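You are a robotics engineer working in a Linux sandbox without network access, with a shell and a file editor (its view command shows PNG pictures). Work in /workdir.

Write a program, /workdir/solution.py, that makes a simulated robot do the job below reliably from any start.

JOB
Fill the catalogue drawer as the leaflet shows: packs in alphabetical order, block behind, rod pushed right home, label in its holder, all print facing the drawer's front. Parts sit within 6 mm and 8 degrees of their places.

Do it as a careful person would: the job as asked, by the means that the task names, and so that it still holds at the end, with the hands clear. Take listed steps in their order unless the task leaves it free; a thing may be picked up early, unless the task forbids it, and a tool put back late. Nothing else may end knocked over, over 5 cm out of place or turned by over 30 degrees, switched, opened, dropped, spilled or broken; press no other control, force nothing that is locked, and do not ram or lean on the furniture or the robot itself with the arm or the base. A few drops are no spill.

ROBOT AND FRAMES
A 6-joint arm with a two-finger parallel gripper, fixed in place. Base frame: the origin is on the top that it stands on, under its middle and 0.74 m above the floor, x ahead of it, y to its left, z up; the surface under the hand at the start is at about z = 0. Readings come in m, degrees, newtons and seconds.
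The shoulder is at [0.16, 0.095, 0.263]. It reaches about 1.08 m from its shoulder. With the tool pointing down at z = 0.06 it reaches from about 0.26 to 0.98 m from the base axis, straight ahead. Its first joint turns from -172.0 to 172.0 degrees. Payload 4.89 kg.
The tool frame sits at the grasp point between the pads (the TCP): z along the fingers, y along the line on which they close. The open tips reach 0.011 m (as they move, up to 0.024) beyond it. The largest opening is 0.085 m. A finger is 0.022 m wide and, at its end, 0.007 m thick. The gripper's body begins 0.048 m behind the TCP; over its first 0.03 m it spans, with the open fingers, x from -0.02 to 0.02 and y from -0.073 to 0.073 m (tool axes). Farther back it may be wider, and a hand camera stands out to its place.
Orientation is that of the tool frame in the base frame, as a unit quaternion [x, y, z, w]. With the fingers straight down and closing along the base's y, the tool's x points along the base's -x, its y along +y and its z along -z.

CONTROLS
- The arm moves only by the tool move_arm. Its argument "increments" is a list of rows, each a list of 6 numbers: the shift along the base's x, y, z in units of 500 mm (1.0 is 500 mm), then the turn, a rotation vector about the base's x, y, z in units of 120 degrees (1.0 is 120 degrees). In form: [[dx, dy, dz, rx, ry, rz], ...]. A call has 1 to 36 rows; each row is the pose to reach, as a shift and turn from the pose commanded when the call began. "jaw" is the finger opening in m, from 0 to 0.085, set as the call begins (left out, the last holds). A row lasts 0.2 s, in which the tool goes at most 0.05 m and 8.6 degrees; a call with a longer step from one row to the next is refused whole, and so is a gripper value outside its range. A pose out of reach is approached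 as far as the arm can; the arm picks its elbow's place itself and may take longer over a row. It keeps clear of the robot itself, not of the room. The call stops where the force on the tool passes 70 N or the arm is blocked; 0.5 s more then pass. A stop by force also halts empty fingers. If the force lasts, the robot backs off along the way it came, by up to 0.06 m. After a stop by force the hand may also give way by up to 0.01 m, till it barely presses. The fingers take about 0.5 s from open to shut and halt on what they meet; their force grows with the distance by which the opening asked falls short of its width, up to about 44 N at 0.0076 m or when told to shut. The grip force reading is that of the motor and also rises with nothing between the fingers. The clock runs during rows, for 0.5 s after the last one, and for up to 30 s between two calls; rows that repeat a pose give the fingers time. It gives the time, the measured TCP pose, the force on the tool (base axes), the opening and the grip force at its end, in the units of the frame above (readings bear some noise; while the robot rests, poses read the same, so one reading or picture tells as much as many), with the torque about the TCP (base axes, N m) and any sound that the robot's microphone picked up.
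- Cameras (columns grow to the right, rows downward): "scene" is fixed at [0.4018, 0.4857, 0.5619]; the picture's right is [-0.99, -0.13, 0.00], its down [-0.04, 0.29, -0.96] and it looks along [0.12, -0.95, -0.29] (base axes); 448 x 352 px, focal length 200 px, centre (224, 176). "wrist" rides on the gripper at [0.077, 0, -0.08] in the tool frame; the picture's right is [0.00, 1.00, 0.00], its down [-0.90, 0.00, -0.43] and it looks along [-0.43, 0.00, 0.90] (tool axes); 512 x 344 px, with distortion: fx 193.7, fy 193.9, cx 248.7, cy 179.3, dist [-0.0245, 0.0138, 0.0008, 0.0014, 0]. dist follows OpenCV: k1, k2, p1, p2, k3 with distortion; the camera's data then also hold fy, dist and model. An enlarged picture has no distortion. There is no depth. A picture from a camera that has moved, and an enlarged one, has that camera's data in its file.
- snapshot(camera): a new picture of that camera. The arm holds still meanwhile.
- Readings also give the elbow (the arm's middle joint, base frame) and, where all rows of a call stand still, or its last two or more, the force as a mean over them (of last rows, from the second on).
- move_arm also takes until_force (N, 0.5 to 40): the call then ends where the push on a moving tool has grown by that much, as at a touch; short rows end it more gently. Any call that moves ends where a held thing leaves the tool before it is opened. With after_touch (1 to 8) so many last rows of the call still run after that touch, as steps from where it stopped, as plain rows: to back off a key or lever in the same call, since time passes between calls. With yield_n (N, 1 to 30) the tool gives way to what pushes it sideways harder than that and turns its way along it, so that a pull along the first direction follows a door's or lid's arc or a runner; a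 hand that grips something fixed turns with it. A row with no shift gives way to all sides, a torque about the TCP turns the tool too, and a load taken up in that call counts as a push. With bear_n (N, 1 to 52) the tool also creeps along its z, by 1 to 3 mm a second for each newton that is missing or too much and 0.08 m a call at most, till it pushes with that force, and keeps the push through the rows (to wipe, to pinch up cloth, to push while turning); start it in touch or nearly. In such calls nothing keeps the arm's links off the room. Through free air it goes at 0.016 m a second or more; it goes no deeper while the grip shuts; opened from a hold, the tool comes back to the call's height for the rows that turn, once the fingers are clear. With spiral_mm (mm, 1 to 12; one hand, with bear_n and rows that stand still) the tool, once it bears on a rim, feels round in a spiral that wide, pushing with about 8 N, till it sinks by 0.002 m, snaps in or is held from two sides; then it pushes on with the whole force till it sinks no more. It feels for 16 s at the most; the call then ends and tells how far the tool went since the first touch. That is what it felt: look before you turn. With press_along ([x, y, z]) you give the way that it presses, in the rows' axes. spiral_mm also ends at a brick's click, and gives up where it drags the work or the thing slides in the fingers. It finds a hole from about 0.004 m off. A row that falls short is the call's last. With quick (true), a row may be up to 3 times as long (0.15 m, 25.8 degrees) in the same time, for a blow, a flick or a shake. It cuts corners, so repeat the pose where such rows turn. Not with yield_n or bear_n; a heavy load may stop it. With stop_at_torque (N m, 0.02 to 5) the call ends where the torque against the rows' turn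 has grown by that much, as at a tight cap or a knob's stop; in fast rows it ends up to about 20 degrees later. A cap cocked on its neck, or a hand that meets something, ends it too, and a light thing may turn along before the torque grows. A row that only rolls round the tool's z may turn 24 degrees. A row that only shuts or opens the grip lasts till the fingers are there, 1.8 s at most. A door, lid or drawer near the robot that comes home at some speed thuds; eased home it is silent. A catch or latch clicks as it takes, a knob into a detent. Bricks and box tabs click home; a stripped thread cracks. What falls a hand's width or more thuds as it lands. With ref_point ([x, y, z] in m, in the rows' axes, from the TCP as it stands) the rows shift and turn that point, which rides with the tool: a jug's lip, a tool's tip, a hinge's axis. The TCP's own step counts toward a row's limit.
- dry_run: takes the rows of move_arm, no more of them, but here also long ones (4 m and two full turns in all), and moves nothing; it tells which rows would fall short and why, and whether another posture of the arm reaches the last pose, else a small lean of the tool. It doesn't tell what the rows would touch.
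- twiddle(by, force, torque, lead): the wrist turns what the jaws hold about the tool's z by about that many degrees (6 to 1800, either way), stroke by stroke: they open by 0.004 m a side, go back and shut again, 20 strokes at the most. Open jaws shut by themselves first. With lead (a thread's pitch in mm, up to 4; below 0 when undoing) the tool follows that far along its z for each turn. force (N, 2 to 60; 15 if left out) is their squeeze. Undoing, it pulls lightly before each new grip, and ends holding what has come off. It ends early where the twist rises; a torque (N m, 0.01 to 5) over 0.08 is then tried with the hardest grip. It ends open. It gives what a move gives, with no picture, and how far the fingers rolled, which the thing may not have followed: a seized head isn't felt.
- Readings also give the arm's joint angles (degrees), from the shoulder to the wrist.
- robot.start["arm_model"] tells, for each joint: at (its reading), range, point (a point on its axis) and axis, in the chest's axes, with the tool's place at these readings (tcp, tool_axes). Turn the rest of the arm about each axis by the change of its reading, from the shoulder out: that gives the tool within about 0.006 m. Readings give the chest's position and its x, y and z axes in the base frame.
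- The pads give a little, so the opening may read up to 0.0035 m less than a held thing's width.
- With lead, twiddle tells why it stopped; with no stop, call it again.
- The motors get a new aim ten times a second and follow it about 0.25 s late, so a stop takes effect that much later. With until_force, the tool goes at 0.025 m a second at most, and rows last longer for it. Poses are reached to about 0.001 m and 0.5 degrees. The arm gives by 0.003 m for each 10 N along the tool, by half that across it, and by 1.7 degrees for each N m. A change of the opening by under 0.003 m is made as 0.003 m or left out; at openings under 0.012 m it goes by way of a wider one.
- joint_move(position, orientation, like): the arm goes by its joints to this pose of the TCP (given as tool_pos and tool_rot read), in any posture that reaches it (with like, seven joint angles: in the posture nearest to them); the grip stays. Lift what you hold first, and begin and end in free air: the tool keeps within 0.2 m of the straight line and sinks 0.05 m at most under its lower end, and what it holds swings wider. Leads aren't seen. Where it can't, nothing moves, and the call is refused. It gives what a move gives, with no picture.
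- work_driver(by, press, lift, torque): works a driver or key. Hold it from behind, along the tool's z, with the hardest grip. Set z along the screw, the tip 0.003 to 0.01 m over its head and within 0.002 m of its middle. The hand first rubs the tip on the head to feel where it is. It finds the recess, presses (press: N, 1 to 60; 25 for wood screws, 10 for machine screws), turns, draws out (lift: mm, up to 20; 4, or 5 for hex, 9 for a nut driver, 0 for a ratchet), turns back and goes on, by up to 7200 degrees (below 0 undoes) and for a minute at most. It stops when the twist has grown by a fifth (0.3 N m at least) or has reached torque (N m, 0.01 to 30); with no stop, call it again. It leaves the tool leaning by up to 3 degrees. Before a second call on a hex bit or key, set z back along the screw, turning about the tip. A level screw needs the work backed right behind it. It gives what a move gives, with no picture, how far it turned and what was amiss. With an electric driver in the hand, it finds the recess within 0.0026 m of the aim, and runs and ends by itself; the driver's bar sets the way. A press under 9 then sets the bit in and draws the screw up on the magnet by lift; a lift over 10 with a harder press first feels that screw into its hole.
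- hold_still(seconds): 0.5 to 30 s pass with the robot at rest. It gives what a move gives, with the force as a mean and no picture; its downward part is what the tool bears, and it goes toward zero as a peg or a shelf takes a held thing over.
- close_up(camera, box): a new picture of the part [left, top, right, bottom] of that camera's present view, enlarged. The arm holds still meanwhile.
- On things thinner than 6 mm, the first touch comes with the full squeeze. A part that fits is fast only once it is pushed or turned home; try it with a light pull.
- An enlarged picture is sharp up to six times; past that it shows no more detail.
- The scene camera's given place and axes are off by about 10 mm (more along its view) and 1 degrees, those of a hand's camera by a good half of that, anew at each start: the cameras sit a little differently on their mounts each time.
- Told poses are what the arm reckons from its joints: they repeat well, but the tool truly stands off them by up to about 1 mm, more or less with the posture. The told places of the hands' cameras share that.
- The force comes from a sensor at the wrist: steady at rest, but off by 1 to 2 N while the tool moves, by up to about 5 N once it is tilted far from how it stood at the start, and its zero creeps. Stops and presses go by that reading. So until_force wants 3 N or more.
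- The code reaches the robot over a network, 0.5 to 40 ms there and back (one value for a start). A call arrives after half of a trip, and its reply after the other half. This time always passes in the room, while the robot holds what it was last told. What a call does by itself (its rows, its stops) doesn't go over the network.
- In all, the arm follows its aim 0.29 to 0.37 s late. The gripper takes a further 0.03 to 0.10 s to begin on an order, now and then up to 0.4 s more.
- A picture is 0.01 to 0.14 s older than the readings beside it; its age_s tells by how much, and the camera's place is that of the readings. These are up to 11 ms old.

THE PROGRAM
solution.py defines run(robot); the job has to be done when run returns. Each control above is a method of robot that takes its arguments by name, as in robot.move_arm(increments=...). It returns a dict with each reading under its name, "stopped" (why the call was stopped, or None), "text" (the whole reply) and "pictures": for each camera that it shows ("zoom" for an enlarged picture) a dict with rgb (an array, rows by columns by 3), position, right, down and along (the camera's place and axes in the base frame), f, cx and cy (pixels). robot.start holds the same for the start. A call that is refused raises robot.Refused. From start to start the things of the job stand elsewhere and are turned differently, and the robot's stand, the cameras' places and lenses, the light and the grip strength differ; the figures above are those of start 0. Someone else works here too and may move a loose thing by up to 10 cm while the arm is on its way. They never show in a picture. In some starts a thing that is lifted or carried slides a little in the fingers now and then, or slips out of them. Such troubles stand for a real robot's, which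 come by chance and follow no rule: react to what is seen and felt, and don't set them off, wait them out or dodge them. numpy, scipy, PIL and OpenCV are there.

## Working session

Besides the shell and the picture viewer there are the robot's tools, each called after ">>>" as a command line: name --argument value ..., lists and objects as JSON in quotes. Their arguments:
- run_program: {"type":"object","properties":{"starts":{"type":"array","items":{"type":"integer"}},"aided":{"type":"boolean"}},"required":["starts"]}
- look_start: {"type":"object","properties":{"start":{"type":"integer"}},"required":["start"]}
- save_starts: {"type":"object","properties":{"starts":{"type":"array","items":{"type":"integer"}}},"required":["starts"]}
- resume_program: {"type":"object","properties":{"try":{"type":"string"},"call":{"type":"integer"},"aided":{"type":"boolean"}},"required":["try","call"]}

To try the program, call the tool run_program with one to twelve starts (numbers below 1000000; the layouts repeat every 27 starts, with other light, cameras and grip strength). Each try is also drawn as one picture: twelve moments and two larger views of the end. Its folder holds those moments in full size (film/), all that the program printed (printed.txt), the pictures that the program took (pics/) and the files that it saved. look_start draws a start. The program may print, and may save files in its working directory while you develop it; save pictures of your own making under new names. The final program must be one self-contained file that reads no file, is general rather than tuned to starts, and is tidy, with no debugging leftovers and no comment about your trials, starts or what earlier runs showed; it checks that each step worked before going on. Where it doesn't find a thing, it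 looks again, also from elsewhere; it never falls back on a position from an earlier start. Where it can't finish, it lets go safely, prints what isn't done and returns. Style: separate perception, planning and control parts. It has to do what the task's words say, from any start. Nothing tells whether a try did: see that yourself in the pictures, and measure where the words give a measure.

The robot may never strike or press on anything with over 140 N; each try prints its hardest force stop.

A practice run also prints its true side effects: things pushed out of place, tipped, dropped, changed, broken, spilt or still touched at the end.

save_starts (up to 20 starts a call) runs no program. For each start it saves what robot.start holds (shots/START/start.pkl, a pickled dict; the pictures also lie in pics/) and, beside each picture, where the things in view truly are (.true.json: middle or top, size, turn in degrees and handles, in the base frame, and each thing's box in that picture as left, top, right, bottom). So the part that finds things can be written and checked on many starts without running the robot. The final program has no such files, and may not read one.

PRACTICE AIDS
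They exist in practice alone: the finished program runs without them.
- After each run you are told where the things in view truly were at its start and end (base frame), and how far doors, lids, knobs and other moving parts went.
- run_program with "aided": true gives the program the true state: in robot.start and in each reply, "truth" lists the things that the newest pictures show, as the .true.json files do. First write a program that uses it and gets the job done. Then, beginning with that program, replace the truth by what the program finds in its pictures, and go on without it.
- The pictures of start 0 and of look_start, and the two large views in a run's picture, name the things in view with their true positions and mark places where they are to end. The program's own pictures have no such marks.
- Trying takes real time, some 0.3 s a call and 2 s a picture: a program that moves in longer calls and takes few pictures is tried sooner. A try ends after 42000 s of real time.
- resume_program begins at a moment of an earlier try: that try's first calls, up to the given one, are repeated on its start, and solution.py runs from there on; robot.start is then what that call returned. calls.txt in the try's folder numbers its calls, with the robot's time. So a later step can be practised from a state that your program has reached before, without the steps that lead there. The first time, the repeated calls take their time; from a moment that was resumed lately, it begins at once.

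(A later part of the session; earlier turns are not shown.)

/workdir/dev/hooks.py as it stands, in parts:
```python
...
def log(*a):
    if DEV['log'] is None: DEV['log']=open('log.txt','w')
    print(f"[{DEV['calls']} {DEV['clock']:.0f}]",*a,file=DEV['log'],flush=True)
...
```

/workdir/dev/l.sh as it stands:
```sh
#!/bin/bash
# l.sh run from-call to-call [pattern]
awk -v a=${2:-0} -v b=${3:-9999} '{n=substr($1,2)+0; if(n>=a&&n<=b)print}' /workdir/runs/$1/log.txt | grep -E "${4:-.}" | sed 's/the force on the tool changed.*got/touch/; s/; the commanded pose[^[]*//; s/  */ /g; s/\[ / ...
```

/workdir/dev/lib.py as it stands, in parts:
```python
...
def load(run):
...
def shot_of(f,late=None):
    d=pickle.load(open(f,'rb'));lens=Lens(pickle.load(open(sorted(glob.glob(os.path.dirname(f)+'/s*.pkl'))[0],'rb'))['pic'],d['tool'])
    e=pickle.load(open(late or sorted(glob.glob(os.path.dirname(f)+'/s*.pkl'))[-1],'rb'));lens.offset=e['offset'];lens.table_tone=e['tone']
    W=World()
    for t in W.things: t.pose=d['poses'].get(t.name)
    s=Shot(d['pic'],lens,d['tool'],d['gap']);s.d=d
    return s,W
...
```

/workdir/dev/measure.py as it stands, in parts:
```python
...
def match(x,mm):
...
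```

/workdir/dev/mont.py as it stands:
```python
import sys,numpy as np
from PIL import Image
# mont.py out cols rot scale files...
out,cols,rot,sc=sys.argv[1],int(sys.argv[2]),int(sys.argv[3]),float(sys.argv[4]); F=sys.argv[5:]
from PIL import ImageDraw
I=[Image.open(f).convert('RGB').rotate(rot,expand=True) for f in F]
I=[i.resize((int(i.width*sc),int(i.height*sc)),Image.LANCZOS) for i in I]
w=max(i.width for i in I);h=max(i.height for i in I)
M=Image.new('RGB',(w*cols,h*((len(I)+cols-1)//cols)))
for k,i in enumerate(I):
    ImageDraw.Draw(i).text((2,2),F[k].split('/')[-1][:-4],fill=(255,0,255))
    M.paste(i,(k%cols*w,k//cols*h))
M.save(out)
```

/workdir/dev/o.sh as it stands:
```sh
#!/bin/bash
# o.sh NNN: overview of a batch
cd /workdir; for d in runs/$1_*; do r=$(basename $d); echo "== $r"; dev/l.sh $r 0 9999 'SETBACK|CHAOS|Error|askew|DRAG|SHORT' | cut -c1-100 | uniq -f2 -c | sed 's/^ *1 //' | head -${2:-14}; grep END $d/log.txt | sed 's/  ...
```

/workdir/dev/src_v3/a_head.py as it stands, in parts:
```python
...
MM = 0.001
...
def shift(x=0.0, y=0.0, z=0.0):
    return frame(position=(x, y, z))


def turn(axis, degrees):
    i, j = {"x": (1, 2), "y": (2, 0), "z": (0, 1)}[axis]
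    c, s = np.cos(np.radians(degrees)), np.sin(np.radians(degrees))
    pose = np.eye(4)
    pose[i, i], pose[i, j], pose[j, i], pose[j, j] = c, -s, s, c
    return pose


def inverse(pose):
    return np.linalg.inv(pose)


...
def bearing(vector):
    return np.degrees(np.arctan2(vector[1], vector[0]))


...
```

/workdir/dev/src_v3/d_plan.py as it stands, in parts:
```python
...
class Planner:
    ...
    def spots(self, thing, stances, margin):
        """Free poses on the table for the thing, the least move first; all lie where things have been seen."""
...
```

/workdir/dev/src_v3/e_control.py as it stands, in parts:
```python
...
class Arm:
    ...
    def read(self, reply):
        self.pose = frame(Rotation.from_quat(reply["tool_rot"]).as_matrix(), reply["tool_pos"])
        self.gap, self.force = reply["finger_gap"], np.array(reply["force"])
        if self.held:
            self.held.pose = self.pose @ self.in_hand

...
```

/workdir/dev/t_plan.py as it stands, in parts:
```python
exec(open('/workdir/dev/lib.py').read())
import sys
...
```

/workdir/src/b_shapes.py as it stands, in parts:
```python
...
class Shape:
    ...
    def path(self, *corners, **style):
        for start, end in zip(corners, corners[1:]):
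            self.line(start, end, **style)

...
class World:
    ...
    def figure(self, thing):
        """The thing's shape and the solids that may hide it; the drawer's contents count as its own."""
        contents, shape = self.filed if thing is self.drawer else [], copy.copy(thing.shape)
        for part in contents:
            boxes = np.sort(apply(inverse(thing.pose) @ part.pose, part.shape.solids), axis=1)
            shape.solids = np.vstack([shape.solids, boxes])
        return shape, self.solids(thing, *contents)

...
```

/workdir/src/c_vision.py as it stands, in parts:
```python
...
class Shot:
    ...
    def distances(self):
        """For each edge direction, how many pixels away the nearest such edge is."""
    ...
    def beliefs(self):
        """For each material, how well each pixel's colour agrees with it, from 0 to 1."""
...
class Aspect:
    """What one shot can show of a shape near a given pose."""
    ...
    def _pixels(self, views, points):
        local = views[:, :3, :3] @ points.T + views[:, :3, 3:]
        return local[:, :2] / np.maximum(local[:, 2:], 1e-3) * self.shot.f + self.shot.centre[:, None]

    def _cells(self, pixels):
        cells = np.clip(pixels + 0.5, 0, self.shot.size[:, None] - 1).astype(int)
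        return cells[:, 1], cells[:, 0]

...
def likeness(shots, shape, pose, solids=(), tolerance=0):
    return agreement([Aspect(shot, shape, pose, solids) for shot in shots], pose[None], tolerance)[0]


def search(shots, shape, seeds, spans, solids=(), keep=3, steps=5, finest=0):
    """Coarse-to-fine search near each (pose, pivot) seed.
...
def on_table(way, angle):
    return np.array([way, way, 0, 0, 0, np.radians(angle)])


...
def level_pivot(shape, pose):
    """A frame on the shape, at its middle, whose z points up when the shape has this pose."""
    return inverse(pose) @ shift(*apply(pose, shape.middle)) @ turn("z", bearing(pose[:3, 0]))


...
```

>>> run_program --starts '[147,148,149,150,151,152,153,154,155,156,157,158]' --aided true

```text
start 147: the program ran to its end; ended at 870 s after 424 calls; force stops 0; side effects: none; picture: runs/057_start147/film.png
truly, at the start (base frame, m): oak catalogue drawer middle [0.445, 0.037, 0.048], turned -102.0 degrees; red card pack middle [0.329, -0.151, 0.046], turned -108.0 degrees; yellow card pack middle [0.549, 0.373, 0.046], turned -165.0 degrees; green card pack middle [0.728, 0.064, 0.046], turned -112.0 degrees; blue card pack middle [0.576, 0.285, 0.046], turned -126.0 degrees; purple card pack middle [0.752, 0.291, 0.046], turned 142.0 degrees; follower block middle [0.643, 0.177, 0.048], turned -42.0 degrees; brass card rod middle [0.199, -0.13, 0.005], turned -36.0 degrees
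truly, at the end (base frame, m): oak catalogue drawer middle [0.445, 0.034, 0.048], turned -103.0 degrees; red card pack middle [0.401, 0.044, 0.052], turned -103.0 degrees; yellow card pack middle [0.424, 0.038, 0.052], turned -103.0 degrees; green card pack middle [0.448, 0.033, 0.052], turned -103.0 degrees; blue card pack middle [0.471, 0.027, 0.052], turned -103.0 degrees; purple card pack middle [0.497, 0.023, 0.052], turned -103.0 degrees; follower block middle [0.521, 0.017, 0.054], turned -103.0 degrees; brass card rod middle [0.446, 0.034, 0.017], turned -102.0 degrees; drawer label middle [0.368, 0.052, 0.081], turned -103.0 degrees; rod rest middle [0.163, -0.092, 0.012], turned -135.0 degrees
The drawer is filled.

start 148: the program ran to its end; ended at 783 s after 396 calls; force stops 0; side effects: none; picture: runs/057_start148/film.png
truly, at the start (base frame, m): oak catalogue drawer middle [0.344, 0.498, 0.048], turned -155.0 degrees; red card pack middle [0.489, 0.27, 0.046], turned -37.0 degrees; yellow card pack middle [0.179, 0.862, 0.046], turned -69.0 degrees; green card pack middle [0.417, 0.755, 0.046], turned -149.0 degrees; blue card pack middle [0.107, 0.681, 0.046], turned -72.0 degrees; purple card pack middle [0.451, 0.884, 0.046], turned -14.0 degrees; follower block middle [0.304, 0.707, 0.048], turned -77.0 degrees; brass card rod middle [0.262, 0.192, 0.02], turned -27.0 degrees; drawer label middle [0.444, 0.098, 0.022], turned -99.0 degrees
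truly, at the end (base frame, m): oak catalogue drawer middle [0.345, 0.495, 0.048], turned -154.0 degrees; red card pack middle [0.326, 0.534, 0.052], turned -154.0 degrees; yellow card pack middle [0.336, 0.513, 0.052], turned -154.0 degrees; green card pack middle [0.347, 0.491, 0.052], turned -154.0 degrees; blue card pack middle [0.358, 0.469, 0.052], turned -154.0 degrees; purple card pack middle [0.369, 0.447, 0.052], turned -154.0 degrees; follower block middle [0.379, 0.425, 0.054], turned -154.0 degrees; brass card rod middle [0.346, 0.494, 0.017], turned -154.0 degrees; drawer label middle [0.311, 0.566, 0.081], turned -154.0 degrees; catalogue leaflet middle [0.616, 0.566, 0.133], turned -87.0 degrees
The drawer is filled.

start 149: the program ran to its end; ended at 914 s after 469 calls; force stops 0; side effects: none; picture: runs/057_start149/film.png
truly, at the start (base frame, m): oak catalogue drawer middle [0.335, 0.225, 0.048], turned 101.0 degrees; red card pack middle [0.388, -0.005, 0.046], turned -65.0 degrees; yellow card pack middle [0.178, 0.654, 0.046], turned 118.0 degrees; green card pack middle [0.409, 0.463, 0.046], turned -97.0 degrees; blue card pack middle [0.128, 0.399, 0.046], turned 157.0 degrees; purple card pack middle [0.332, 0.621, 0.046], turned -99.0 degrees; follower block middle [0.227, 0.461, 0.048], turned -90.0 degrees; brass card rod middle [0.216, -0.067, 0.02], turned -33.0 degrees; catalogue leaflet middle [0.576, 0.193, 0.133], turned -94.0 degrees
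truly, at the end (base frame, m): oak catalogue drawer middle [0.334, 0.226, 0.048], turned 100.0 degrees; red card pack middle [0.379, 0.235, 0.052], turned 100.0 degrees; yellow card pack middle [0.355, 0.229, 0.052], turned 100.0 degrees; green card pack middle [0.331, 0.227, 0.052], turned 100.0 degrees; blue card pack middle [0.308, 0.221, 0.052], turned 100.0 degrees; purple card pack middle [0.279, 0.217, 0.052], turned 100.0 degrees; follower block middle [0.256, 0.211, 0.054], turned 100.0 degrees; brass card rod middle [0.333, 0.226, 0.017], turned 100.0 degrees; drawer label middle [0.413, 0.24, 0.081], turned 100.0 degrees; catalogue leaflet middle [0.576, 0.193, 0.133], turned -94.0 degrees
The drawer is filled.

start 150: the program ran to its end; ended at 858 s after 441 calls; force stops 0; side effects: none; picture: runs/057_start150/film.png
truly, at the start (base frame, m): oak catalogue drawer middle [0.264, 0.481, 0.048], turned 2.0 degrees; red card pack middle [0.404, 0.272, 0.046], turned -88.0 degrees; yellow card pack middle [0.178, 0.908, 0.046], turned -106.0 degrees; green card pack middle [0.484, 0.708, 0.046], turned -81.0 degrees; blue card pack middle [0.194, 0.657, 0.046], turned 134.0 degrees; purple card pack middle [0.399, 0.906, 0.046], turned -97.0 degrees; follower block middle [0.361, 0.694, 0.048], turned 169.0 degrees; brass card rod middle [0.064, 0.217, 0.02], turned -20.0 degrees; drawer label middle [0.359, 0.114, 0.022], turned -85.0 degrees; catalogue leaflet middle [0.591, 0.401, 0.133], turned -98.0 degrees
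truly, at the end (base frame, m): oak catalogue drawer middle [0.264, 0.485, 0.048], turned 2.0 degrees; red card pack middle [0.267, 0.438, 0.052], turned 2.0 degrees; yellow card pack middle [0.266, 0.462, 0.052], turned 2.0 degrees; green card pack middle [0.264, 0.486, 0.052], turned 2.0 degrees; blue card pack middle [0.262, 0.51, 0.052], turned 2.0 degrees; purple card pack middle [0.262, 0.54, 0.052], turned 3.0 degrees; follower block middle [0.26, 0.564, 0.054], turned 2.0 degrees; brass card rod middle [0.265, 0.486, 0.017], turned 2.0 degrees; drawer label middle [0.267, 0.405, 0.081], turned 3.0 degrees; catalogue leaflet middle [0.591, 0.401, 0.133], turned -98.0 degrees; slotted label stand middle [0.359, 0.114, 0.007], turned -85.0 degrees; rod rest middle [0.063, 0.216, 0.012], turned -110.0 degrees
The drawer is filled.

start 151: the program ran to its end; ended at 850 s after 435 calls; force stops 0; side effects: none; picture: runs/057_start151/film.png
truly, at the start (base frame, m): oak catalogue drawer middle [0.305, 0.478, 0.048], turned -28.0 degrees; red card pack middle [0.294, 0.165, 0.046], turned 72.0 degrees; yellow card pack middle [0.097, 0.806, 0.046], turned 87.0 degrees; green card pack middle [0.384, 0.712, 0.046], turned -115.0 degrees; blue card pack middle [0.203, 0.694, 0.046], turned -123.0 degrees; purple card pack middle [0.186, 0.837, 0.046], turned -47.0 degrees; follower block middle [0.295, 0.76, 0.048], turned -90.0 degrees; brass card rod middle [0.104, 0.298, 0.02], turned 7.0 degrees; rod rest middle [0.104, 0.297, 0.012], turned -83.0 degrees
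truly, at the end (base frame, m): oak catalogue drawer middle [0.308, 0.482, 0.048], turned -15.0 degrees; red card pack middle [0.296, 0.438, 0.052], turned -14.0 degrees; yellow card pack middle [0.302, 0.461, 0.052], turned -14.0 degrees; green card pack middle [0.309, 0.485, 0.052], turned -15.0 degrees; blue card pack middle [0.315, 0.509, 0.052], turned -15.0 degrees; purple card pack middle [0.322, 0.533, 0.052], turned -15.0 degrees; follower block middle [0.328, 0.556, 0.054], turned -15.0 degrees; brass card rod middle [0.308, 0.483, 0.017], turned -14.0 degrees; drawer label middle [0.288, 0.406, 0.081], turned -15.0 degrees; slotted label stand middle [0.363, 0.105, 0.007], turned -71.0 degrees; rod rest middle [0.103, 0.297, 0.012], turned -82.0 degrees; catalogue leaflet middle [0.611, 0.547, 0.133], turned -95.0 degrees
The drawer is filled.

start 152: the simulator could not run this start; take another

start 153: the simulator could not run this start; take another

start 154: the simulator could not run this start; take another

start 155: the program ran to its end; ended at 769 s after 385 calls; force stops 0; side effects: none; picture: runs/057_start155/film.png
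truly, at the start (base frame, m): oak catalogue drawer middle [0.482, -0.339, 0.048], turned -137.0 degrees; red card pack middle [0.263, -0.457, 0.046], turned 176.0 degrees; yellow card pack middle [0.866, -0.099, 0.046], turned 4.0 degrees; green card pack middle [0.794, -0.431, 0.046], turned 177.0 degrees; blue card pack middle [0.757, -0.231, 0.046], turned -141.0 degrees; purple card pack middle [0.959, -0.327, 0.046], turned 72.0 degrees; follower block middle [0.782, -0.326, 0.048], turned 173.0 degrees; brass card rod middle [0.248, -0.146, 0.02], turned -104.0 degrees; drawer label middle [0.173, -0.288, 0.022], turned -175.0 degrees
truly, at the end (base frame, m): oak catalogue drawer middle [0.482, -0.339, 0.048], turned -150.0 degrees; red card pack middle [0.459, -0.3, 0.052], turned -150.0 degrees; yellow card pack middle [0.471, -0.321, 0.052], turned -150.0 degrees; green card pack middle [0.483, -0.341, 0.052], turned -150.0 degrees; blue card pack middle [0.495, -0.362, 0.052], turned -150.0 degrees; purple card pack middle [0.509, -0.388, 0.052], turned -150.0 degrees; follower block middle [0.521, -0.408, 0.054], turned 30.0 degrees; brass card rod middle [0.483, -0.34, 0.017], turned -150.0 degrees; drawer label middle [0.444, -0.269, 0.081], turned -150.0 degrees; rod rest middle [0.248, -0.145, 0.012], turned 166.0 degrees; slotted label stand middle [0.173, -0.288, 0.007], turned -175.0 degrees; catalogue leaflet middle [0.468, -0.618, 0.133], turned 176.0 degrees
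The drawer is filled.

start 156: the program ran to its end; ended at 2140 s after 843 calls; force stops 0; side effects: none; picture: runs/057_start156/film.png
truly, at the start (base frame, m): oak catalogue drawer middle [0.559, -0.244, 0.048], turned -32.0 degrees; red card pack middle [0.232, -0.483, 0.046], turned -168.0 degrees; yellow card pack middle [0.863, -0.209, 0.046], turned -154.0 degrees; green card pack middle [0.789, -0.383, 0.046], turned 176.0 degrees; blue card pack middle [0.737, -0.131, 0.046], turned -58.0 degrees; purple card pack middle [0.929, -0.386, 0.046], turned 154.0 degrees; follower block middle [0.801, -0.297, 0.048], turned 178.0 degrees; brass card rod middle [0.236, -0.271, 0.005], turned -115.0 degrees; drawer label middle [0.157, -0.4, 0.022], turned -177.0 degrees; catalogue leaflet middle [0.586, -0.585, 0.133], turned -172.0 degrees; slotted label stand middle [0.157, -0.4, 0.007], turned -177.0 degrees
truly, at the end (base frame, m): oak catalogue drawer middle [0.56, -0.242, 0.048], turned -32.0 degrees; red card pack middle [0.536, -0.281, 0.052], turned -32.0 degrees; yellow card pack middle [0.547, -0.26, 0.052], turned -32.0 degrees; green card pack middle [0.56, -0.24, 0.052], turned -32.0 degrees; blue card pack middle [0.573, -0.22, 0.052], turned -32.0 degrees; purple card pack middle [0.59, -0.196, 0.052], turned -32.0 degrees; follower block middle [0.602, -0.175, 0.054], turned 148.0 degrees; drawer label middle [0.242, -0.409, 0.016], turned 129.0 degrees; rod rest middle [0.25, -0.18, 0.012], turned 180.0 degrees; catalogue leaflet middle [0.586, -0.585, 0.133], turned -172.0 degrees
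Gave up because the fingers missed the label. Not done: fitting the label, putting the drawer back, the last check.

start 157: the program ran to its end; ended at 667 s after 350 calls; force stops 0; side effects: none; picture: runs/057_start157/film.png
truly, at the start (base frame, m): oak catalogue drawer middle [0.533, -0.251, 0.048], turned -101.0 degrees; red card pack middle [0.282, -0.506, 0.046], turned 106.0 degrees; yellow card pack middle [0.906, -0.178, 0.046], turned -140.0 degrees; green card pack middle [0.81, -0.372, 0.046], turned 166.0 degrees; blue card pack middle [0.738, -0.135, 0.046], turned -1.0 degrees; purple card pack middle [0.98, -0.369, 0.046], turned 19.0 degrees; follower block middle [0.689, -0.436, 0.048], turned 1.0 degrees; brass card rod middle [0.306, -0.312, 0.02], turned -78.0 degrees; drawer label middle [0.112, -0.301, 0.022], turned 176.0 degrees; rod rest middle [0.306, -0.312, 0.012], turned -168.0 degrees
truly, at the end (base frame, m): oak catalogue drawer middle [0.536, -0.252, 0.048], turned -101.0 degrees; red card pack middle [0.493, -0.244, 0.052], turned -101.0 degrees; yellow card pack middle [0.516, -0.248, 0.052], turned -101.0 degrees; green card pack middle [0.54, -0.252, 0.052], turned -101.0 degrees; blue card pack middle [0.564, -0.256, 0.052], turned -101.0 degrees; purple card pack middle [0.587, -0.262, 0.052], turned -101.0 degrees; follower block middle [0.611, -0.266, 0.054], turned 79.0 degrees; brass card rod middle [0.537, -0.252, 0.017], turned -100.0 degrees; drawer label middle [0.458, -0.236, 0.081], turned -101.0 degrees; rod rest middle [0.305, -0.312, 0.012], turned -167.0 degrees; slotted label stand middle [0.112, -0.301, 0.007], turned 176.0 degrees; catalogue leaflet middle [0.542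, -0.602, 0.133], turned -179.0 degrees
The drawer is filled.

start 158: the program ran to its end; ended at 713 s after 368 calls; force stops 0; side effects: none; picture: runs/057_start158/film.png
truly, at the start (base frame, m): oak catalogue drawer middle [0.271, 0.243, 0.048], turned -8.0 degrees; red card pack middle [0.459, -0.042, 0.046], turned -167.0 degrees; yellow card pack middle [0.154, 0.657, 0.046], turned -81.0 degrees; green card pack middle [0.431, 0.454, 0.046], turned -86.0 degrees; blue card pack middle [0.232, 0.491, 0.046], turned -89.0 degrees; purple card pack middle [0.318, 0.645, 0.046], turned -79.0 degrees; follower block middle [0.358, 0.444, 0.048], turned -61.0 degrees; brass card rod middle [0.261, -0.025, 0.02], turned -9.0 degrees; drawer label middle [0.268, -0.191, 0.022], turned -92.0 degrees; catalogue leaflet middle [0.579, 0.315, 0.133], turned -93.0 degrees
truly, at the end (base frame, m): oak catalogue drawer middle [0.269, 0.242, 0.048], turned -7.0 degrees; red card pack middle [0.264, 0.196, 0.052], turned -7.0 degrees; yellow card pack middle [0.267, 0.22, 0.052], turned -7.0 degrees; green card pack middle [0.27, 0.244, 0.052], turned -7.0 degrees; blue card pack middle [0.272, 0.268, 0.052], turned -7.0 degrees; purple card pack middle [0.276, 0.296, 0.052], turned -7.0 degrees; follower block middle [0.277, 0.32, 0.054], turned -7.0 degrees; brass card rod middle [0.269, 0.243, 0.017], turned -7.0 degrees; drawer label middle [0.259, 0.163, 0.081], turned -7.0 degrees; rod rest middle [0.26, -0.025, 0.012], turned -99.0 degrees; slotted label stand middle [0.268, -0.191, 0.007], turned -93.0 degrees; catalogue leaflet middle [0.579, 0.315, 0.133], turned -93.0 degrees
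The drawer is filled.
```

```bash
cd /workdir && dev/o.sh 057 12 2>&1 | cut -c1-230; free -m; ls runs/057_start152 | head -3
```

```text
== 057_start147
[221 410] SETBACK the rod cannot be reached
[424 869] END real 1504 cpu 115 MB 402 R[0.2 32.6 52. ] R[0.8 56.3 52. ] R[0.3 80.8 52. ] R[1. 104.6 52. ] R[-1. 130.8 52. ] R[-0.5 155.6 54. ] R[-0.2 78.7 17. ] y1.0 t1 R[-0.2 -1.4 81. ]
== 057_start148
[146 246] SETBACK the blue pack slipped out of the fingers
[215 395] SETBACK the block slipped out of the fingers
[396 782] END real 1398 cpu 113 MB 402 R[-0. 34.3 52. ] R[0.2 57.6 52. ] R[-0. 82.2 52. ] R[-0.3 106.8 52. ] R[-0.5 131.4 52. ] R[0.1 155.5 54. ] R[-0.5 79. 17. ] y0.0 t1 R[-0.6 -1. 81. ]
== 057_start149
[102 167] SETBACK the yellow pack slipped out of the fingers
[289 553] SETBACK the rod slipped out of the fingers
[469 914] END real 1524 cpu 122 MB 400 R[1. 31.8 52. ] R[-0.7 56.5 52. ] R[1.5 80.5 52. ] R[-0.4 104.2 52. ] R[0.7 133.4 52. ] R[-1.2 157.1 54. ] R[0.2 78.7 17. ] y0.0 t2 R[0.1 -2.5 81. ]
== 057_start150
[240 416] askew at [230. 440. 120.]
[249 440] askew at [300. 450. 120.]
[253 461] DRAG [-7.86 -35.13 -0.01] [-0.2 -0.6 0.7]
[441 857] END real 1510 cpu 139 MB 403 R[1.4 30.6 52. ] R[1.2 54.6 52. ] R[0. 78.7 52. ] R[-1.1 102.8 52. ] R[-0.1 132.7 52. ] y1.0 t0 R[-1.2 156.8 54. ] R[1. 78.7 17. ] y0.0 t23 R[0.2 -2.4 81. ] y1.0 t0
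== 057_start151
[142 247] SETBACK the blue pack slipped out of the fingers
[435 849] END real 1478 cpu 117 MB 401 R[-0.2 32.1 52. ] y1.0 t0 R[-0.4 55.9 52. ] y1.0 t0 R[0.2 80.9 52. ] R[-0.2 105.6 52. ] R[0.3 130.6 52. ] R[0.2 154.4 54. ] R[-0.3 78.7 17. ] y1.0 t2 R[0.4 -0.9 81. ]
== 057_start152
== 057_start153
== 057_start154
== 057_start155
[385 768] END real 1433 cpu 110 MB 391 R[0.4 32.4 52. ] R[0.5 56.6 52. ] R[0.1 79.9 52. ] R[0.2 104.1 52. ] R[1.1 133.6 52. ] R[0.7 157. 54. ] y-180.0 t0 R[-0.4 79.1 17. ] R[-2.1 -1.9 81. ]
== 057_start156
[267 518] SETBACK the rod is stuck on its way through the packs
[350 699] SETBACK the label slipped out of the fingers
[381 746] askew at [580. -200. 120.]
[391 797] SETBACK the label is not where it was
[412 830] askew at [590. -210. 120.]
[418 867] SETBACK the label's print is not to be seen
[439 894] askew at [600. -210. 120.]
[445 932] SETBACK the label's print is not to be seen
[466 964] askew at [590. -210. 120.]
[476 1014] SETBACK the label is not where it was
[489 1035] askew at [590. -210. 120.]
[513 1104] askew at [600. -210. 100.]
[843 2140] END real 3162 cpu 1230 MB 571 R[0.3 31.9 52. ] R[-1.5 55.5 52. ] R[-1.1 79.4 52. ] R[-0.6 103.2 52. ] R[1.1 132.6 52. ] R[0.1 156.8 54. ] y-180.0 t0 R[-0.5 78.5 17. ] y0.0 t1 R[-181.2 -232.4 16. ] y161.0 t0
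== 057_start157
[350 666] END real 1364 cpu 108 MB 390 R[0.4 34. 52. ] R[-0.1 57.3 52. ] R[-0.8 81.6 52. ] R[-1.4 105.9 52. ] R[0.1 129.7 52. ] R[-0.6 154. 54. ] y-180.0 t0 R[-0.2 78.7 17. ] y1.0 t6 R[-0.8 -1.9 81. ]
== 057_start158
[368 712] END real 1393 cpu 103 MB 401 R[0.6 31.4 52. ] R[0.7 55.6 52. ] R[0.7 79.8 52. ] R[-0.2 103.9 52. ] R[0.4 132.2 52. ] R[-1.6 156.1 54. ] R[-0.1 78.7 17. ] y0.0 t1 R[-0.3 -1.9 81. ]
               total        used        free      shared  buff/cache   available
Mem:            3984         358        3554          13         307        3626
Swap:              0           0           0
log.txt
pics
printed.txt
```

```bash
cd /workdir && tail -n 2 runs/057_start15[234]/log.txt | cut -c1-150; dev/l.sh 057_start150 205 275 | grep -v STOP | cut -c1-170
```

```text
==> runs/057_start152/log.txt <==
[133 212] accept green pack [0.61 0.53] [ 680.48 -408.17   45.99] -3.0 T[ 681. -408.   46.] y-3.0 t0
[136 220] gripped green pack 0.0236 [-1.4 -1.5  0. ] [-0.47  0.16 -0.65  0.01  0.12 -0.03]

==> runs/057_start153/log.txt <==
[126 211] lowered [0. 0.] False 0.1
[134 223] accept drawer [0.62] [251.07 446.53  48.78] -24.3 T[251. 446.  48.] y-24.0 t0

==> runs/057_start154/log.txt <==
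[109 183] lowered [0. 0.] False -0.4
[117 194] accept drawer [0.52] [ 552.84 -213.64   48.85] -24.8 T[ 553. -212.   48.] y-25.0 t0
[205 366] accept drawer [0.63] [264.25 480.06 48.77] 2.5 T[264. 480. 48.] y2.0 t0
[206 366] hand block 0.6 [-0.28 -0.28 1.96 -0.41 0.69 0.26] gap 0.018 [260.43 571.31 170.75] nom [260.14 571.24 168.79] T[261. 571. 169.] y2.0 t0
[207 376] lowered [0. 0.] False 0.1
[214 386] accept drawer [0.66] [264.41 480.03 48.75] 2.4 T[264. 480. 48.] y2.0 t0
[215 386] measure block 0.37 [-0.69 1.73 0.01 -0. 0. 0.73] R[-0.3 154.8 54. ] y0.0 t0
[215 386] STEP start_rod cpu 94
[219 391] REJECT rod [0.23] [60.52 209.79 5.3 ] 69.7 T[64. 217. 20.] y-20.0 t0
[222 394] REJECT rod [0.23] [60.11 210. 5.3 ] 70.1 T[64. 217. 20.] y-20.0 t0
[225 401] REJECT rod [] [621.2 607.17 5.31] -7.8 T[64. 217. 20.] y-20.0 t0
[228 405] REJECT rod [] [316.35 490.94 5.31] 98.5 T[64. 217. 20.] y-20.0 t0
[231 408] REJECT rod [] [233.2 408.52 5.31] -1.7 T[64. 217. 20.] y-20.0 t0
[240 416] askew at [230. 440. 120.]
[240 416] REJECT3 rod [] [297.16 449.69 64.2 ] -171.1 [0.79 -0. 0.62] T[64. 217. 20.] y-20.0 t0
[249 440] askew at [300. 450. 120.]
[249 440] accept3 rod [0.47 0.39] [227.7 396.76 82.46] 3.8 [-0.04 0.05 1. ] T[64. 217. 20.] y-20.0 t0
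[253 461] DRAG [-7.86 -35.13 -0.01] [-0.2 -0.6 0.7]
[260 475] REJECT rod [0.07] [241.52 398.24 82.46] 5.0 [-0.04 0.05 1. ] T[64. 217. 20.] y-20.0 t0
[266 482] accept rod [0.35] [63.8 216.5 20. ] 70.1 T[64. 217. 20.] y-20.0 t0
[269 490] accept rod [0.35] [63.65 217.05 19.98] 69.9 T[64. 217. 20.] y-20.0 t0
[272 502] gripped rod 0.0047 [0. -0.1 3.1] [-0.48 -0.21 -0.02 0.02 0.09 0.05]
[273 504] SETDOWN rod [0.18 0.28 0.01] [-0.03 0. 1. ]
```

```bash
cd /workdir && dev/l.sh 057_start156 335 900 | grep -E 'label|SETB|askew|SETD|DRAG' | grep -v 'REJECT label' | cut -c1-165 | head -70
```

```text
[337 671] STEP fit_label cpu 104
[340 676] accept label [0.8] [156.39 -399.14 22.01] -177.1 T[157. -400. 22.] y-177.0 t0
[343 680] accept label [0.64] [156.45 -399.26 22.01] -177.0 T[157. -400. 22.] y-177.0 t0
[346 691] gripped label 0.002 [-0.1 0.9 -0.2] [-0.19 -0.36 -0.09 0.13 0.23 0.13]
[350 699] SETBACK the label slipped out of the fingers
[354 703] accept label stand [0.77] [156.13 -399.33 6.35] -177.1 T[157. -400. 7.] y-177.0 t0
[381 746] askew at [580. -200. 120.]
[381 746] accept3 label [0.51 0.46 0.41] [595.85 -194.68 99.61] 148.1 [0. 0.37 -0.93] T[242. -409. 16.] y129.0 t0
[387 785] accept label [0.36] [597.57 -193.95 99.61] 148.3 [0. 0.37 -0.93] T[242. -409. 16.] y129.0 t0
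[391 797] SETBACK the label is not where it was
[412 830] askew at [590. -210. 120.]
[412 830] accept3 label [0.5 0.46] [577.01 -209.47 121.16] 147.1 [0.62 -0.02 0.78] T[242. -409. 16.] y129.0 t0
[418 867] SETBACK the label's print is not to be seen
[439 894] askew at [600. -210. 120.]
[439 894] accept3 label [0.51 0.5 0.5 ] [592.71 -186.72 93.34] -31.7 [0.02 0.16 0.99] T[242. -409. 16.] y129.0 t0
[445 932] SETBACK the label's print is not to be seen
[466 964] askew at [590. -210. 120.]
[466 964] accept3 label [0.53 0.5 0.46] [596.64 -194.26 97.78] 148.2 [0. 0.37 -0.93] T[242. -409. 16.] y129.0 t0
[472 1003] accept label [0.35] [597.56 -194.56 97.78] 148.4 [0. 0.37 -0.93] T[242. -409. 16.] y129.0 t0
[476 1014] SETBACK the label is not where it was
[479 1017] accept label [0.33] [604.36 -202.69 97.78] 148.2 [0. 0.37 -0.93] T[242. -409. 16.] y129.0 t0
[489 1035] REJECT3 label [0.4] [600.84 -194.31 95.84] 148.2 [0. 0.28 -0.96] T[242. -409. 16.] y129.0 t0
[489 1035] askew at [590. -210. 120.]
[489 1035] REJECT3 label [0.48 0.35] [589.54 -200.34 95. ] -31.5 [0.01 0.46 -0.89] T[242. -409. 16.] y129.0 t0
[513 1104] askew at [600. -210. 100.]
[513 1104] REJECT3 label [0.38 0.32] [595.05 -190.8 88.92] -31.1 [0.02 -0.27 -0.96] T[242. -409. 16.] y129.0 t0
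[522 1149] askew at [580. -200. 120.]
[522 1149] REJECT3 label [0.49 0.43 0.3 ] [574.12 -206.19 106.97] 148.4 [0.01 0.24 -0.97] T[242. -409. 16.] y129.0 t0
[558 1232] askew at [590. -210. 120.]
[558 1232] REJECT3 label [0.45 0.45 0.43] [575.56 -212. 99.97] 148.3 [-0.01 0.26 -0.97] T[242. -409. 16.] y129.0 t0
[567 1275] askew at [610. -230. 120.]
[567 1275] accept3 label [0.54 0.54 0.53] [591.78 -208.41 101.92] -31.8 [0. 0.17 -0.99] T[242. -409. 16.] y129.0 t0
[573 1313] accept label [0.41] [590.59 -208.91 101.91] -31.7 [0. 0.17 -0.99] T[242. -409. 16.] y129.0 t0
[573 1313] SETBACK the label's print is not to be seen
[594 1346] askew at [600. -210. 100.]
[594 1346] REJECT3 label [0.39 0.35 0.29] [598.61 -191.41 88.78] -31.7 [0. -0.37 -0.93] T[242. -409. 16.] y129.0 t0
[603 1390] askew at [580. -200. 120.]
[603 1390] accept3 label [0.53 0.52 0.42] [614.02 -217.63 100.49] -33.9 [0.16 0.37 -0.92] T[242. -409. 16.] y129.0 t0
[606 1423] accept label [0.33] [600.74 -208.6 100.49] -27.0 [0.16 0.37 -0.92] T[242. -409. 16.] y129.0 t0
[612 1432] SETBACK the label is not where it was
[639 1476] askew at [600. -210. 100.]
[639 1476] REJECT3 label [0.4 0.39 0.32] [602.4 -194.63 90.37] -31.9 [0. -0.38 -0.93] T[242. -409. 16.] y129.0 t0
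[648 1517] askew at [590. -200. 120.]
[648 1517] accept3 label [0.6 0.59 0.56] [616.12 -204.86 96.97] 147.2 [-0.06 0.32 -0.94] T[242. -409. 16.] y129.0 t0
[659 1568] SETBACK the label is not where it was
[680 1603] askew at [600. -210. 100.]
[680 1603] REJECT3 label [0.41 0.36] [567.06 -206.1 91.13] 148.4 [-0. 0.25 -0.97] T[242. -409. 16.] y129.0 t0
[689 1644] askew at [590. -210. 120.]
[689 1644] accept3 label [0.59 0.56 0.56] [614.59 -205.03 99.55] 143.5 [-0.24 0.33 -0.92] T[242. -409. 16.] y129.0 t0
[700 1696] SETBACK the label is not where it was
[721 1734] askew at [600. -210. 100.]
[721 1734] REJECT3 label [0.41] [595.67 -196.73 90.27] -31.1 [0.02 -0.03 -1. ] T[242. -409. 16.] y129.0 t0
[730 1779] askew at [580. -200. 120.]
[730 1779] accept3 label [0.51 0.5 0.45] [601.7 -209.71 98.64] -33.5 [0.11 0.37 -0.92] T[242. -409. 16.] y129.0 t0
[733 1812] accept label [0.41] [593.07 -202.22 98.64] -28.6 [0.11 0.37 -0.92] T[242. -409. 16.] y129.0 t0
[739 1822] SETBACK the label is not where it was
[742 1825] accept label [0.3] [592.79 -204.79 98.64] -28.5 [0.11 0.38 -0.92] T[242. -409. 16.] y129.0 t0
[752 1839] REJECT3 label [0.45] [588.86 -201.65 99.05] -31.8 [-0. 0.4 -0.92] T[242. -409. 16.] y129.0 t0
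[752 1839] askew at [590. -210. 110.]
[752 1839] REJECT3 label [0.48 0.47 0.45] [588.06 -199.49 94.4 ] -31.6 [0. 0.42 -0.91] T[242. -409. 16.] y129.0 t0
[773 1906] askew at [600. -210. 100.]
[773 1906] REJECT3 label [0.41 0.41 0.31] [599.72 -193.05 90.99] -31.3 [0.02 -0.35 -0.94] T[242. -409. 16.] y129.0 t0
[782 1947] askew at [590. -210. 120.]
[782 1947] accept3 label [0.59 0.57 0.55] [618.28 -206.17 96.43] 147.9 [-0.02 0.32 -0.95] T[242. -409. 16.] y129.0 t0
[792 1994] SETBACK the label is not where it was
[820 2040] askew at [600. -210. 100.]
[820 2040] REJECT3 label [0.42 0.4 0.36] [564.94 -205.11 91.27] 149.1 [-0.02 0.23 -0.97] T[242. -409. 16.] y129.0 t0
[829 2084] askew at [620. -230. 100.]
[829 2084] accept3 label [0.55 0.44 0.16] [592.66 -195.63 100.25] 154.2 [0.2 0.46 -0.87] T[242. -409. 16.] y129.0 t0
[832 2118] accept label [0.31] [602.07 -200.36 100.25] 154.0 [0.2 0.46 -0.87] T[242. -409. 16.] y129.0 t0
```

```bash
cd /workdir && cat > dev/stat3.py <<'E'
import re,glob,numpy as np,collections,sys
R=collections.defaultdict(list)
for f in sorted(glob.glob('/workdir/runs/0[3-9]*/log.txt')):
    if int(f.split('/')[3][:3])<int(sys.argv[1]): continue
    for l in open(f):
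        m=re.match(r'\[(\d+) \d+\] (accept|REJECT)(3?) ([a-z ]+) \[([^\]]*)\] \[([^\]]*)\].*T\[([^\]]*)\]',l)
        if not m or not m[5].strip(): continue
        s=float(m[5].split()[0]);p=np.array(m[6].split(),float);t=np.array(m[7].split(),float)
        d=np.linalg.norm(p-t);n='pack' if 'pack' in m[4] else m[4]
        R[(n,m[3],'true' if d<5 else 'near' if d<25 else 'false')].append(s)
for k in sorted(R):
    v=np.array(R[k]);print(k,len(v),np.percentile(v,[0,5,25,50,75,95,100]).round(2))
E
python dev/stat3.py 36; dev/l.sh 057_start150 45 75 'rod'; dev/l.sh 057_start156 350 382 | cut -c1-150
```

```text
('block', '', 'false') 3 [0.16 0.17 0.21 0.26 0.29 0.3  0.31]
('block', '', 'near') 1 [0.26 0.26 0.26 0.26 0.26 0.26 0.26]
('block', '', 'true') 82 [0.44 0.54 0.58 0.64 0.69 0.73 0.78]
('block', '3', 'true') 4 [0.69 0.69 0.69 0.7  0.71 0.73 0.74]
('drawer', '', 'true') 1068 [0.25 0.34 0.49 0.55 0.61 0.67 0.78]
('label', '', 'false') 239 [0.   0.02 0.12 0.16 0.31 0.49 0.79]
('label', '', 'near') 3 [0.16 0.18 0.24 0.31 0.36 0.41 0.42]
('label', '', 'true') 223 [0.21 0.33 0.46 0.63 0.71 0.82 0.88]
('label', '3', 'false') 85 [0.18 0.24 0.29 0.42 0.5  0.59 0.63]
('label', '3', 'true') 28 [0.37 0.47 0.67 0.72 0.78 0.81 0.82]
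('label stand', '', 'false') 3 [0.16 0.16 0.16 0.16 0.17 0.18 0.18]
('label stand', '', 'true') 52 [0.52 0.54 0.63 0.7  0.76 0.8  0.83]
('pack', '', 'false') 17 [0.   0.05 0.12 0.18 0.2  0.6  0.65]
('pack', '', 'near') 2 [0.49 0.49 0.49 0.5  0.5  0.5  0.5 ]
('pack', '', 'true') 426 [0.48 0.61 0.65 0.69 0.72 0.78 0.84]
('pack', '3', 'false') 2 [0.25 0.26 0.32 0.38 0.44 0.5  0.51]
('pack', '3', 'true') 29 [0.57 0.59 0.62 0.68 0.75 0.81 0.84]
('rod', '', 'false') 25 [0.05 0.05 0.08 0.11 0.2  0.29 0.31]
('rod', '', 'near') 16 [0.23 0.23 0.27 0.31 0.36 0.48 0.56]
('rod', '', 'true') 147 [0.17 0.28 0.36 0.42 0.47 0.56 0.62]
('rod', '3', 'false') 4 [0.08 0.09 0.13 0.19 0.29 0.43 0.47]
('rod', '3', 'true') 37 [0.25 0.43 0.5  0.55 0.59 0.63 0.69]
('rod rest', '', 'true') 61 [0.42 0.44 0.49 0.54 0.58 0.64 0.68]
[59 86] accept rod rest [0.61 0.61 0.61] [63.56 216.77 11.48] 69.8 T[63. 216. 12.] y-110.0 t0
[62 90] REJECT rod [0.26] [60.69 209.74 5.3 ] 69.8 T[64. 217. 20.] y-20.0 t0
[65 93] REJECT rod [0.29] [63.57 216.52 19.99] 70.0 T[64. 217. 20.] y-20.0 t0
[68 95] REJECT rod [0.3 0.22] [70.21 235.77 20. ] -110.2 T[64. 217. 20.] y-20.0 t0
[71 100] REJECT rod [0.11 0.1 ] [100.42 -80.66 5.31] 91.8 T[64. 217. 20.] y-20.0 t0
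[74 102] REJECT rod [0.12] [101.15 -115.57 20. ] 89.5 T[64. 217. 20.] y-20.0 t0
[350 699] STOP row 11: the held thing left the tool[0.0, 0.5, -0.1] [0.2703, -0.4062, 0.172] 0.0
[350 699] SOUND heard: thud
[350 699] SETBACK the label slipped out of the fingers
[354 703] accept label stand [0.77] [156.13 -399.33 6.35] -177.1 T[157. -400. 7.] y-177.0 t0
[360 711] REJECT label [0.05 0.05] [151.79 -400.79 1. ] 3.0 [0. 1. 0.] T[242. -409. 16.] y129.0 t0
[363 717] REJECT label [0.09 0.06 0.01] [149.52 -419.72 22. ] 2.9 T[242. -409. 16.] y129.0 t0
[366 722] REJECT label [0.02 0.01 0. ] [580.75 -115.2 22. ] 23.1 T[242. -409. 16.] y129.0 t0
[369 728] REJECT label [] [288.48 -33.9 22. ] 0.1 T[242. -409. 16.] y129.0 t0
[372 733] REJECT label [] [242.32 -410.29 22. ] 129.3 T[242. -409. 16.] y129.0 t0
[381 746] askew at [580. -200. 120.]
[381 746] accept3 label [0.51 0.46 0.41] [595.85 -194.68 99.61] 148.1 [0. 0.37 -0.93] T[242. -409. 16.] y129.0 t0
```

```bash
cd /workdir && python dev/mont.py pics/m.png 2 0 0.75 runs/057_start150/v062_rod_no.jpg runs/057_start150/v065_rod_no.jpg runs/057_start150/v249_rod0.jpg runs/057_start150/v249_rod1.jpg
```

```text
(no output)
```

View /workdir/pics/m.png

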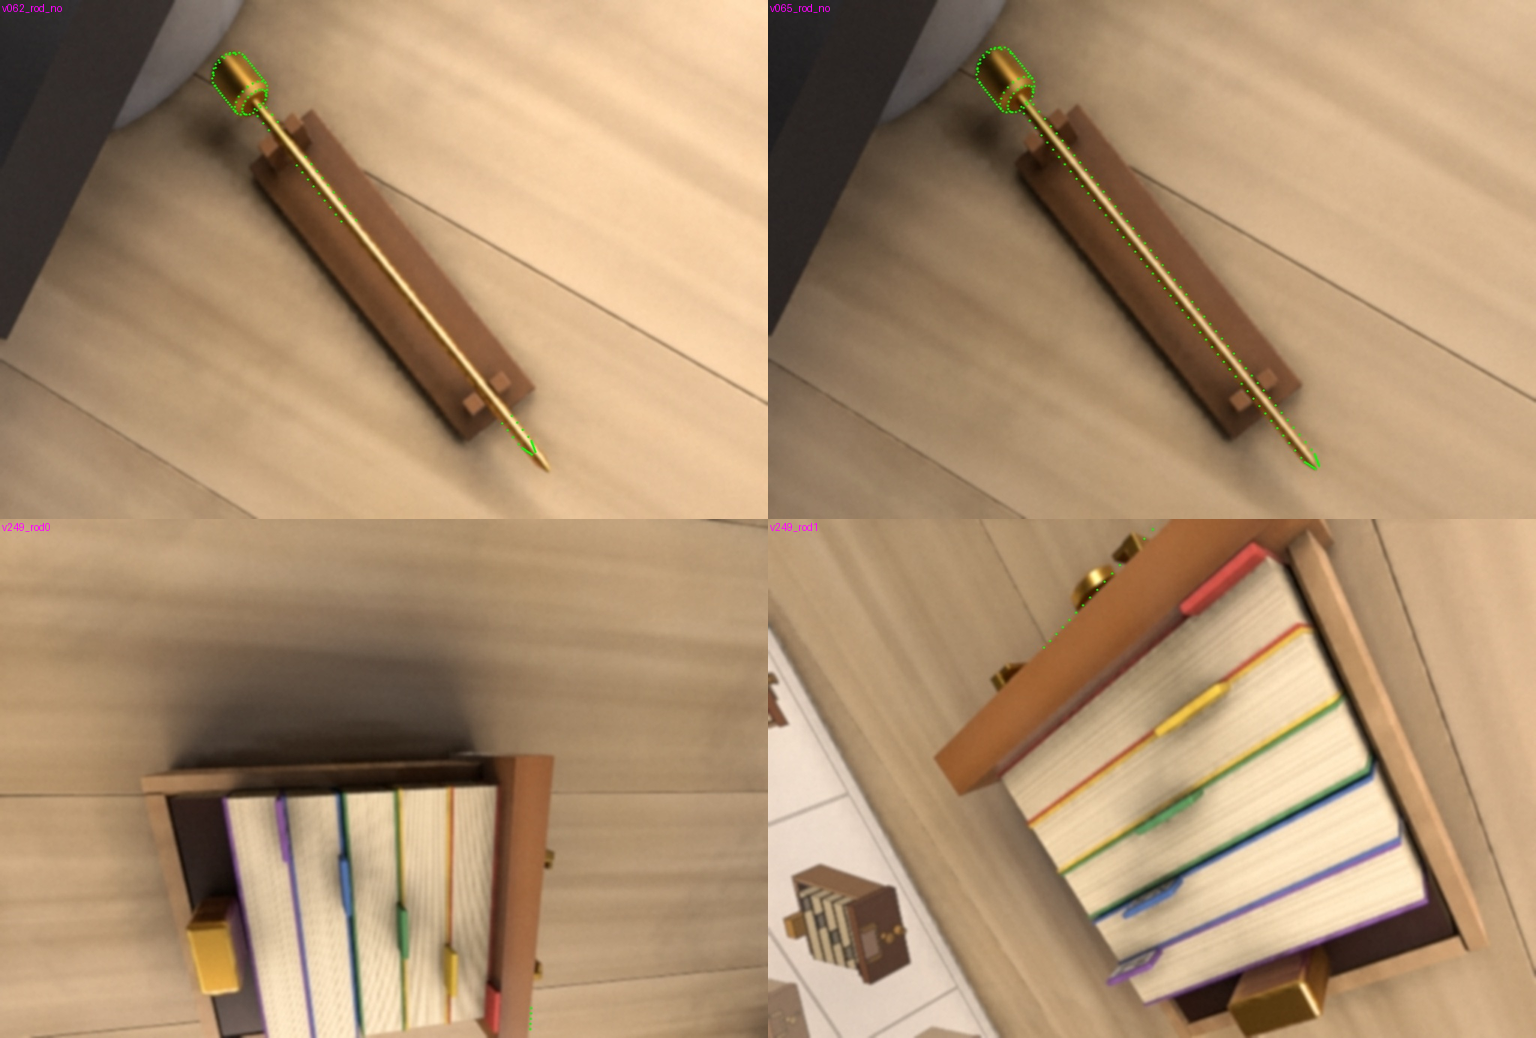

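```bash
cd /workdir && cat > dev/t_rod.py <<'E'
exec(open('/workdir/dev/lib.py').read())
import sys
rows=[]
for f in sorted(glob.glob('/workdir/runs/05[47]*/log.txt')):
    run=os.path.dirname(f);S=sorted(glob.glob(run+'/s*.pkl'));k=0
    for l in open(f):
        m=re.match(r'\[(\d+) \d+\] accept rod \[([^\]]*)\]',l)
        if not m: continue
        k+=1
        if k>2: break
        p=f'{run}/s{int(m[1]):03d}.pkl';s,W=shot_of(p);P=pickle.load(open(S[S.index(p)+1],'rb'))['poses']['rod']
        if pickle.load(open(S[S.index(p)+1],'rb'))['held'] or P is None: continue
        sh,so=W.figure(W.rod);a=Aspect(s,sh,P,so);views=(inverse(s.eye)@P)[None]
        px=a._pixels(views,a.points);r=a._pixels(views,a.points+MM*a.tangents)-px
        d=s.distances[(np.rint(np.arctan2(r[:,0],-r[:,1])/np.pi*12).astype(int)%12,*a._cells(px))][0]
        x=a.points[:,0];al=np.abs(a.tangents[:,0])>.9
        G=[al&(x>-.078)&(x<.092),al&(x<-.078),~al,x>.092]
        c=s.beliefs[(a.materials,*a._cells(a._pixels(views,a.spots)))][0];kn=a.spots[:,0]<-.078
        Q=P@turn('z',180) if P[2,3]>.01 else shift(*P[:2,3])@turn('z',bearing(P[:3,0])+180)@W.rod.stances[1]
        rev=search([s],sh,[(Q,level_pivot(sh,Q))],on_table(.024,8),so)[0][0]
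        rows.append([likeness([s],sh,P,so),rev,a.scale/1000,*[g.sum() for g in G],*[np.mean(np.maximum(0,1-d[g]/2)) for g in G],*[np.mean(np.clip(1.5-d[g]/2,0,1)) for g in G],c[~kn].mean(),c[kn].mean()])
R=np.array(rows);print(R[np.argsort(R[:,0])][:int(sys.argv[1])]);print(len(R),np.nanmean(R,0),'least margin',np.sort(R[:,0]-R[:,1])[:5])
E
python dev/t_rod.py 8
```

```text
[[ 0.    0.08  1.39 96.   23.   36.   16.    0.    0.    0.    0.    0.    0.    0.    0.    0.02  0.02]
 [ 0.    0.01  1.68 81.   24.   52.    0.    0.    0.    0.     nan  0.    0.    0.     nan  0.02  0.03]
 [ 0.    0.    1.41 40.   24.   59.    0.    0.01  0.    0.     nan  0.03  0.    0.     nan  0.02  0.02]
 [ 0.    0.    1.42 25.   24.   59.    0.    0.    0.    0.03   nan  0.    0.    0.03   nan  0.02  0.02]
 [ 0.34  0.32  2.16 89.    0.    0.   16.    0.5    nan   nan  0.48  0.83   nan   nan  0.85  0.61   nan]
 [ 0.34  0.3   1.92 96.   24.   60.   16.    0.55  0.49  0.38  0.21  0.91  0.95  0.6   0.41  0.53  1.  ]
 [ 0.35  0.33  1.56 96.   24.   60.   16.    0.56  0.53  0.3   0.6   0.89  0.8   0.55  0.91  0.49  1.  ]
 [ 0.35  0.25  2.28 96.   24.   60.   16.    0.44  0.51  0.46  0.4   0.84  0.74  0.71  0.61  0.66  1.  ]]
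30 [ 0.37  0.3   1.98 90.57 20.37 50.2  14.4   0.49  0.42  0.29  0.37  0.75  0.64  0.46  0.59  0.71  0.79] least margin [-0.08 -0.04 -0.01 -0.01 -0.01]
numpy/_core/fromnumeric.py:3860: RuntimeWarning: Mean of empty slice.
  return _methods._mean(a, axis=axis, dtype=dtype,
numpy/_core/_methods.py:144: RuntimeWarning: invalid value encountered in divide
  ret = ret.dtype.type(ret / rcount)
/workdir/dev/t_rod.py:21: RuntimeWarning: Mean of empty slice.
  rows.append([likeness([s],sh,P,so),rev,a.scale/1000,*[g.sum() for g in G],*[np.mean(np.maximum(0,1-d[g]/2)) for g in G],*[np.mean(np.clip(1.5-d[g]/2,0,1)) for g in G],c[~kn].mean(),c[kn].mean()])
```

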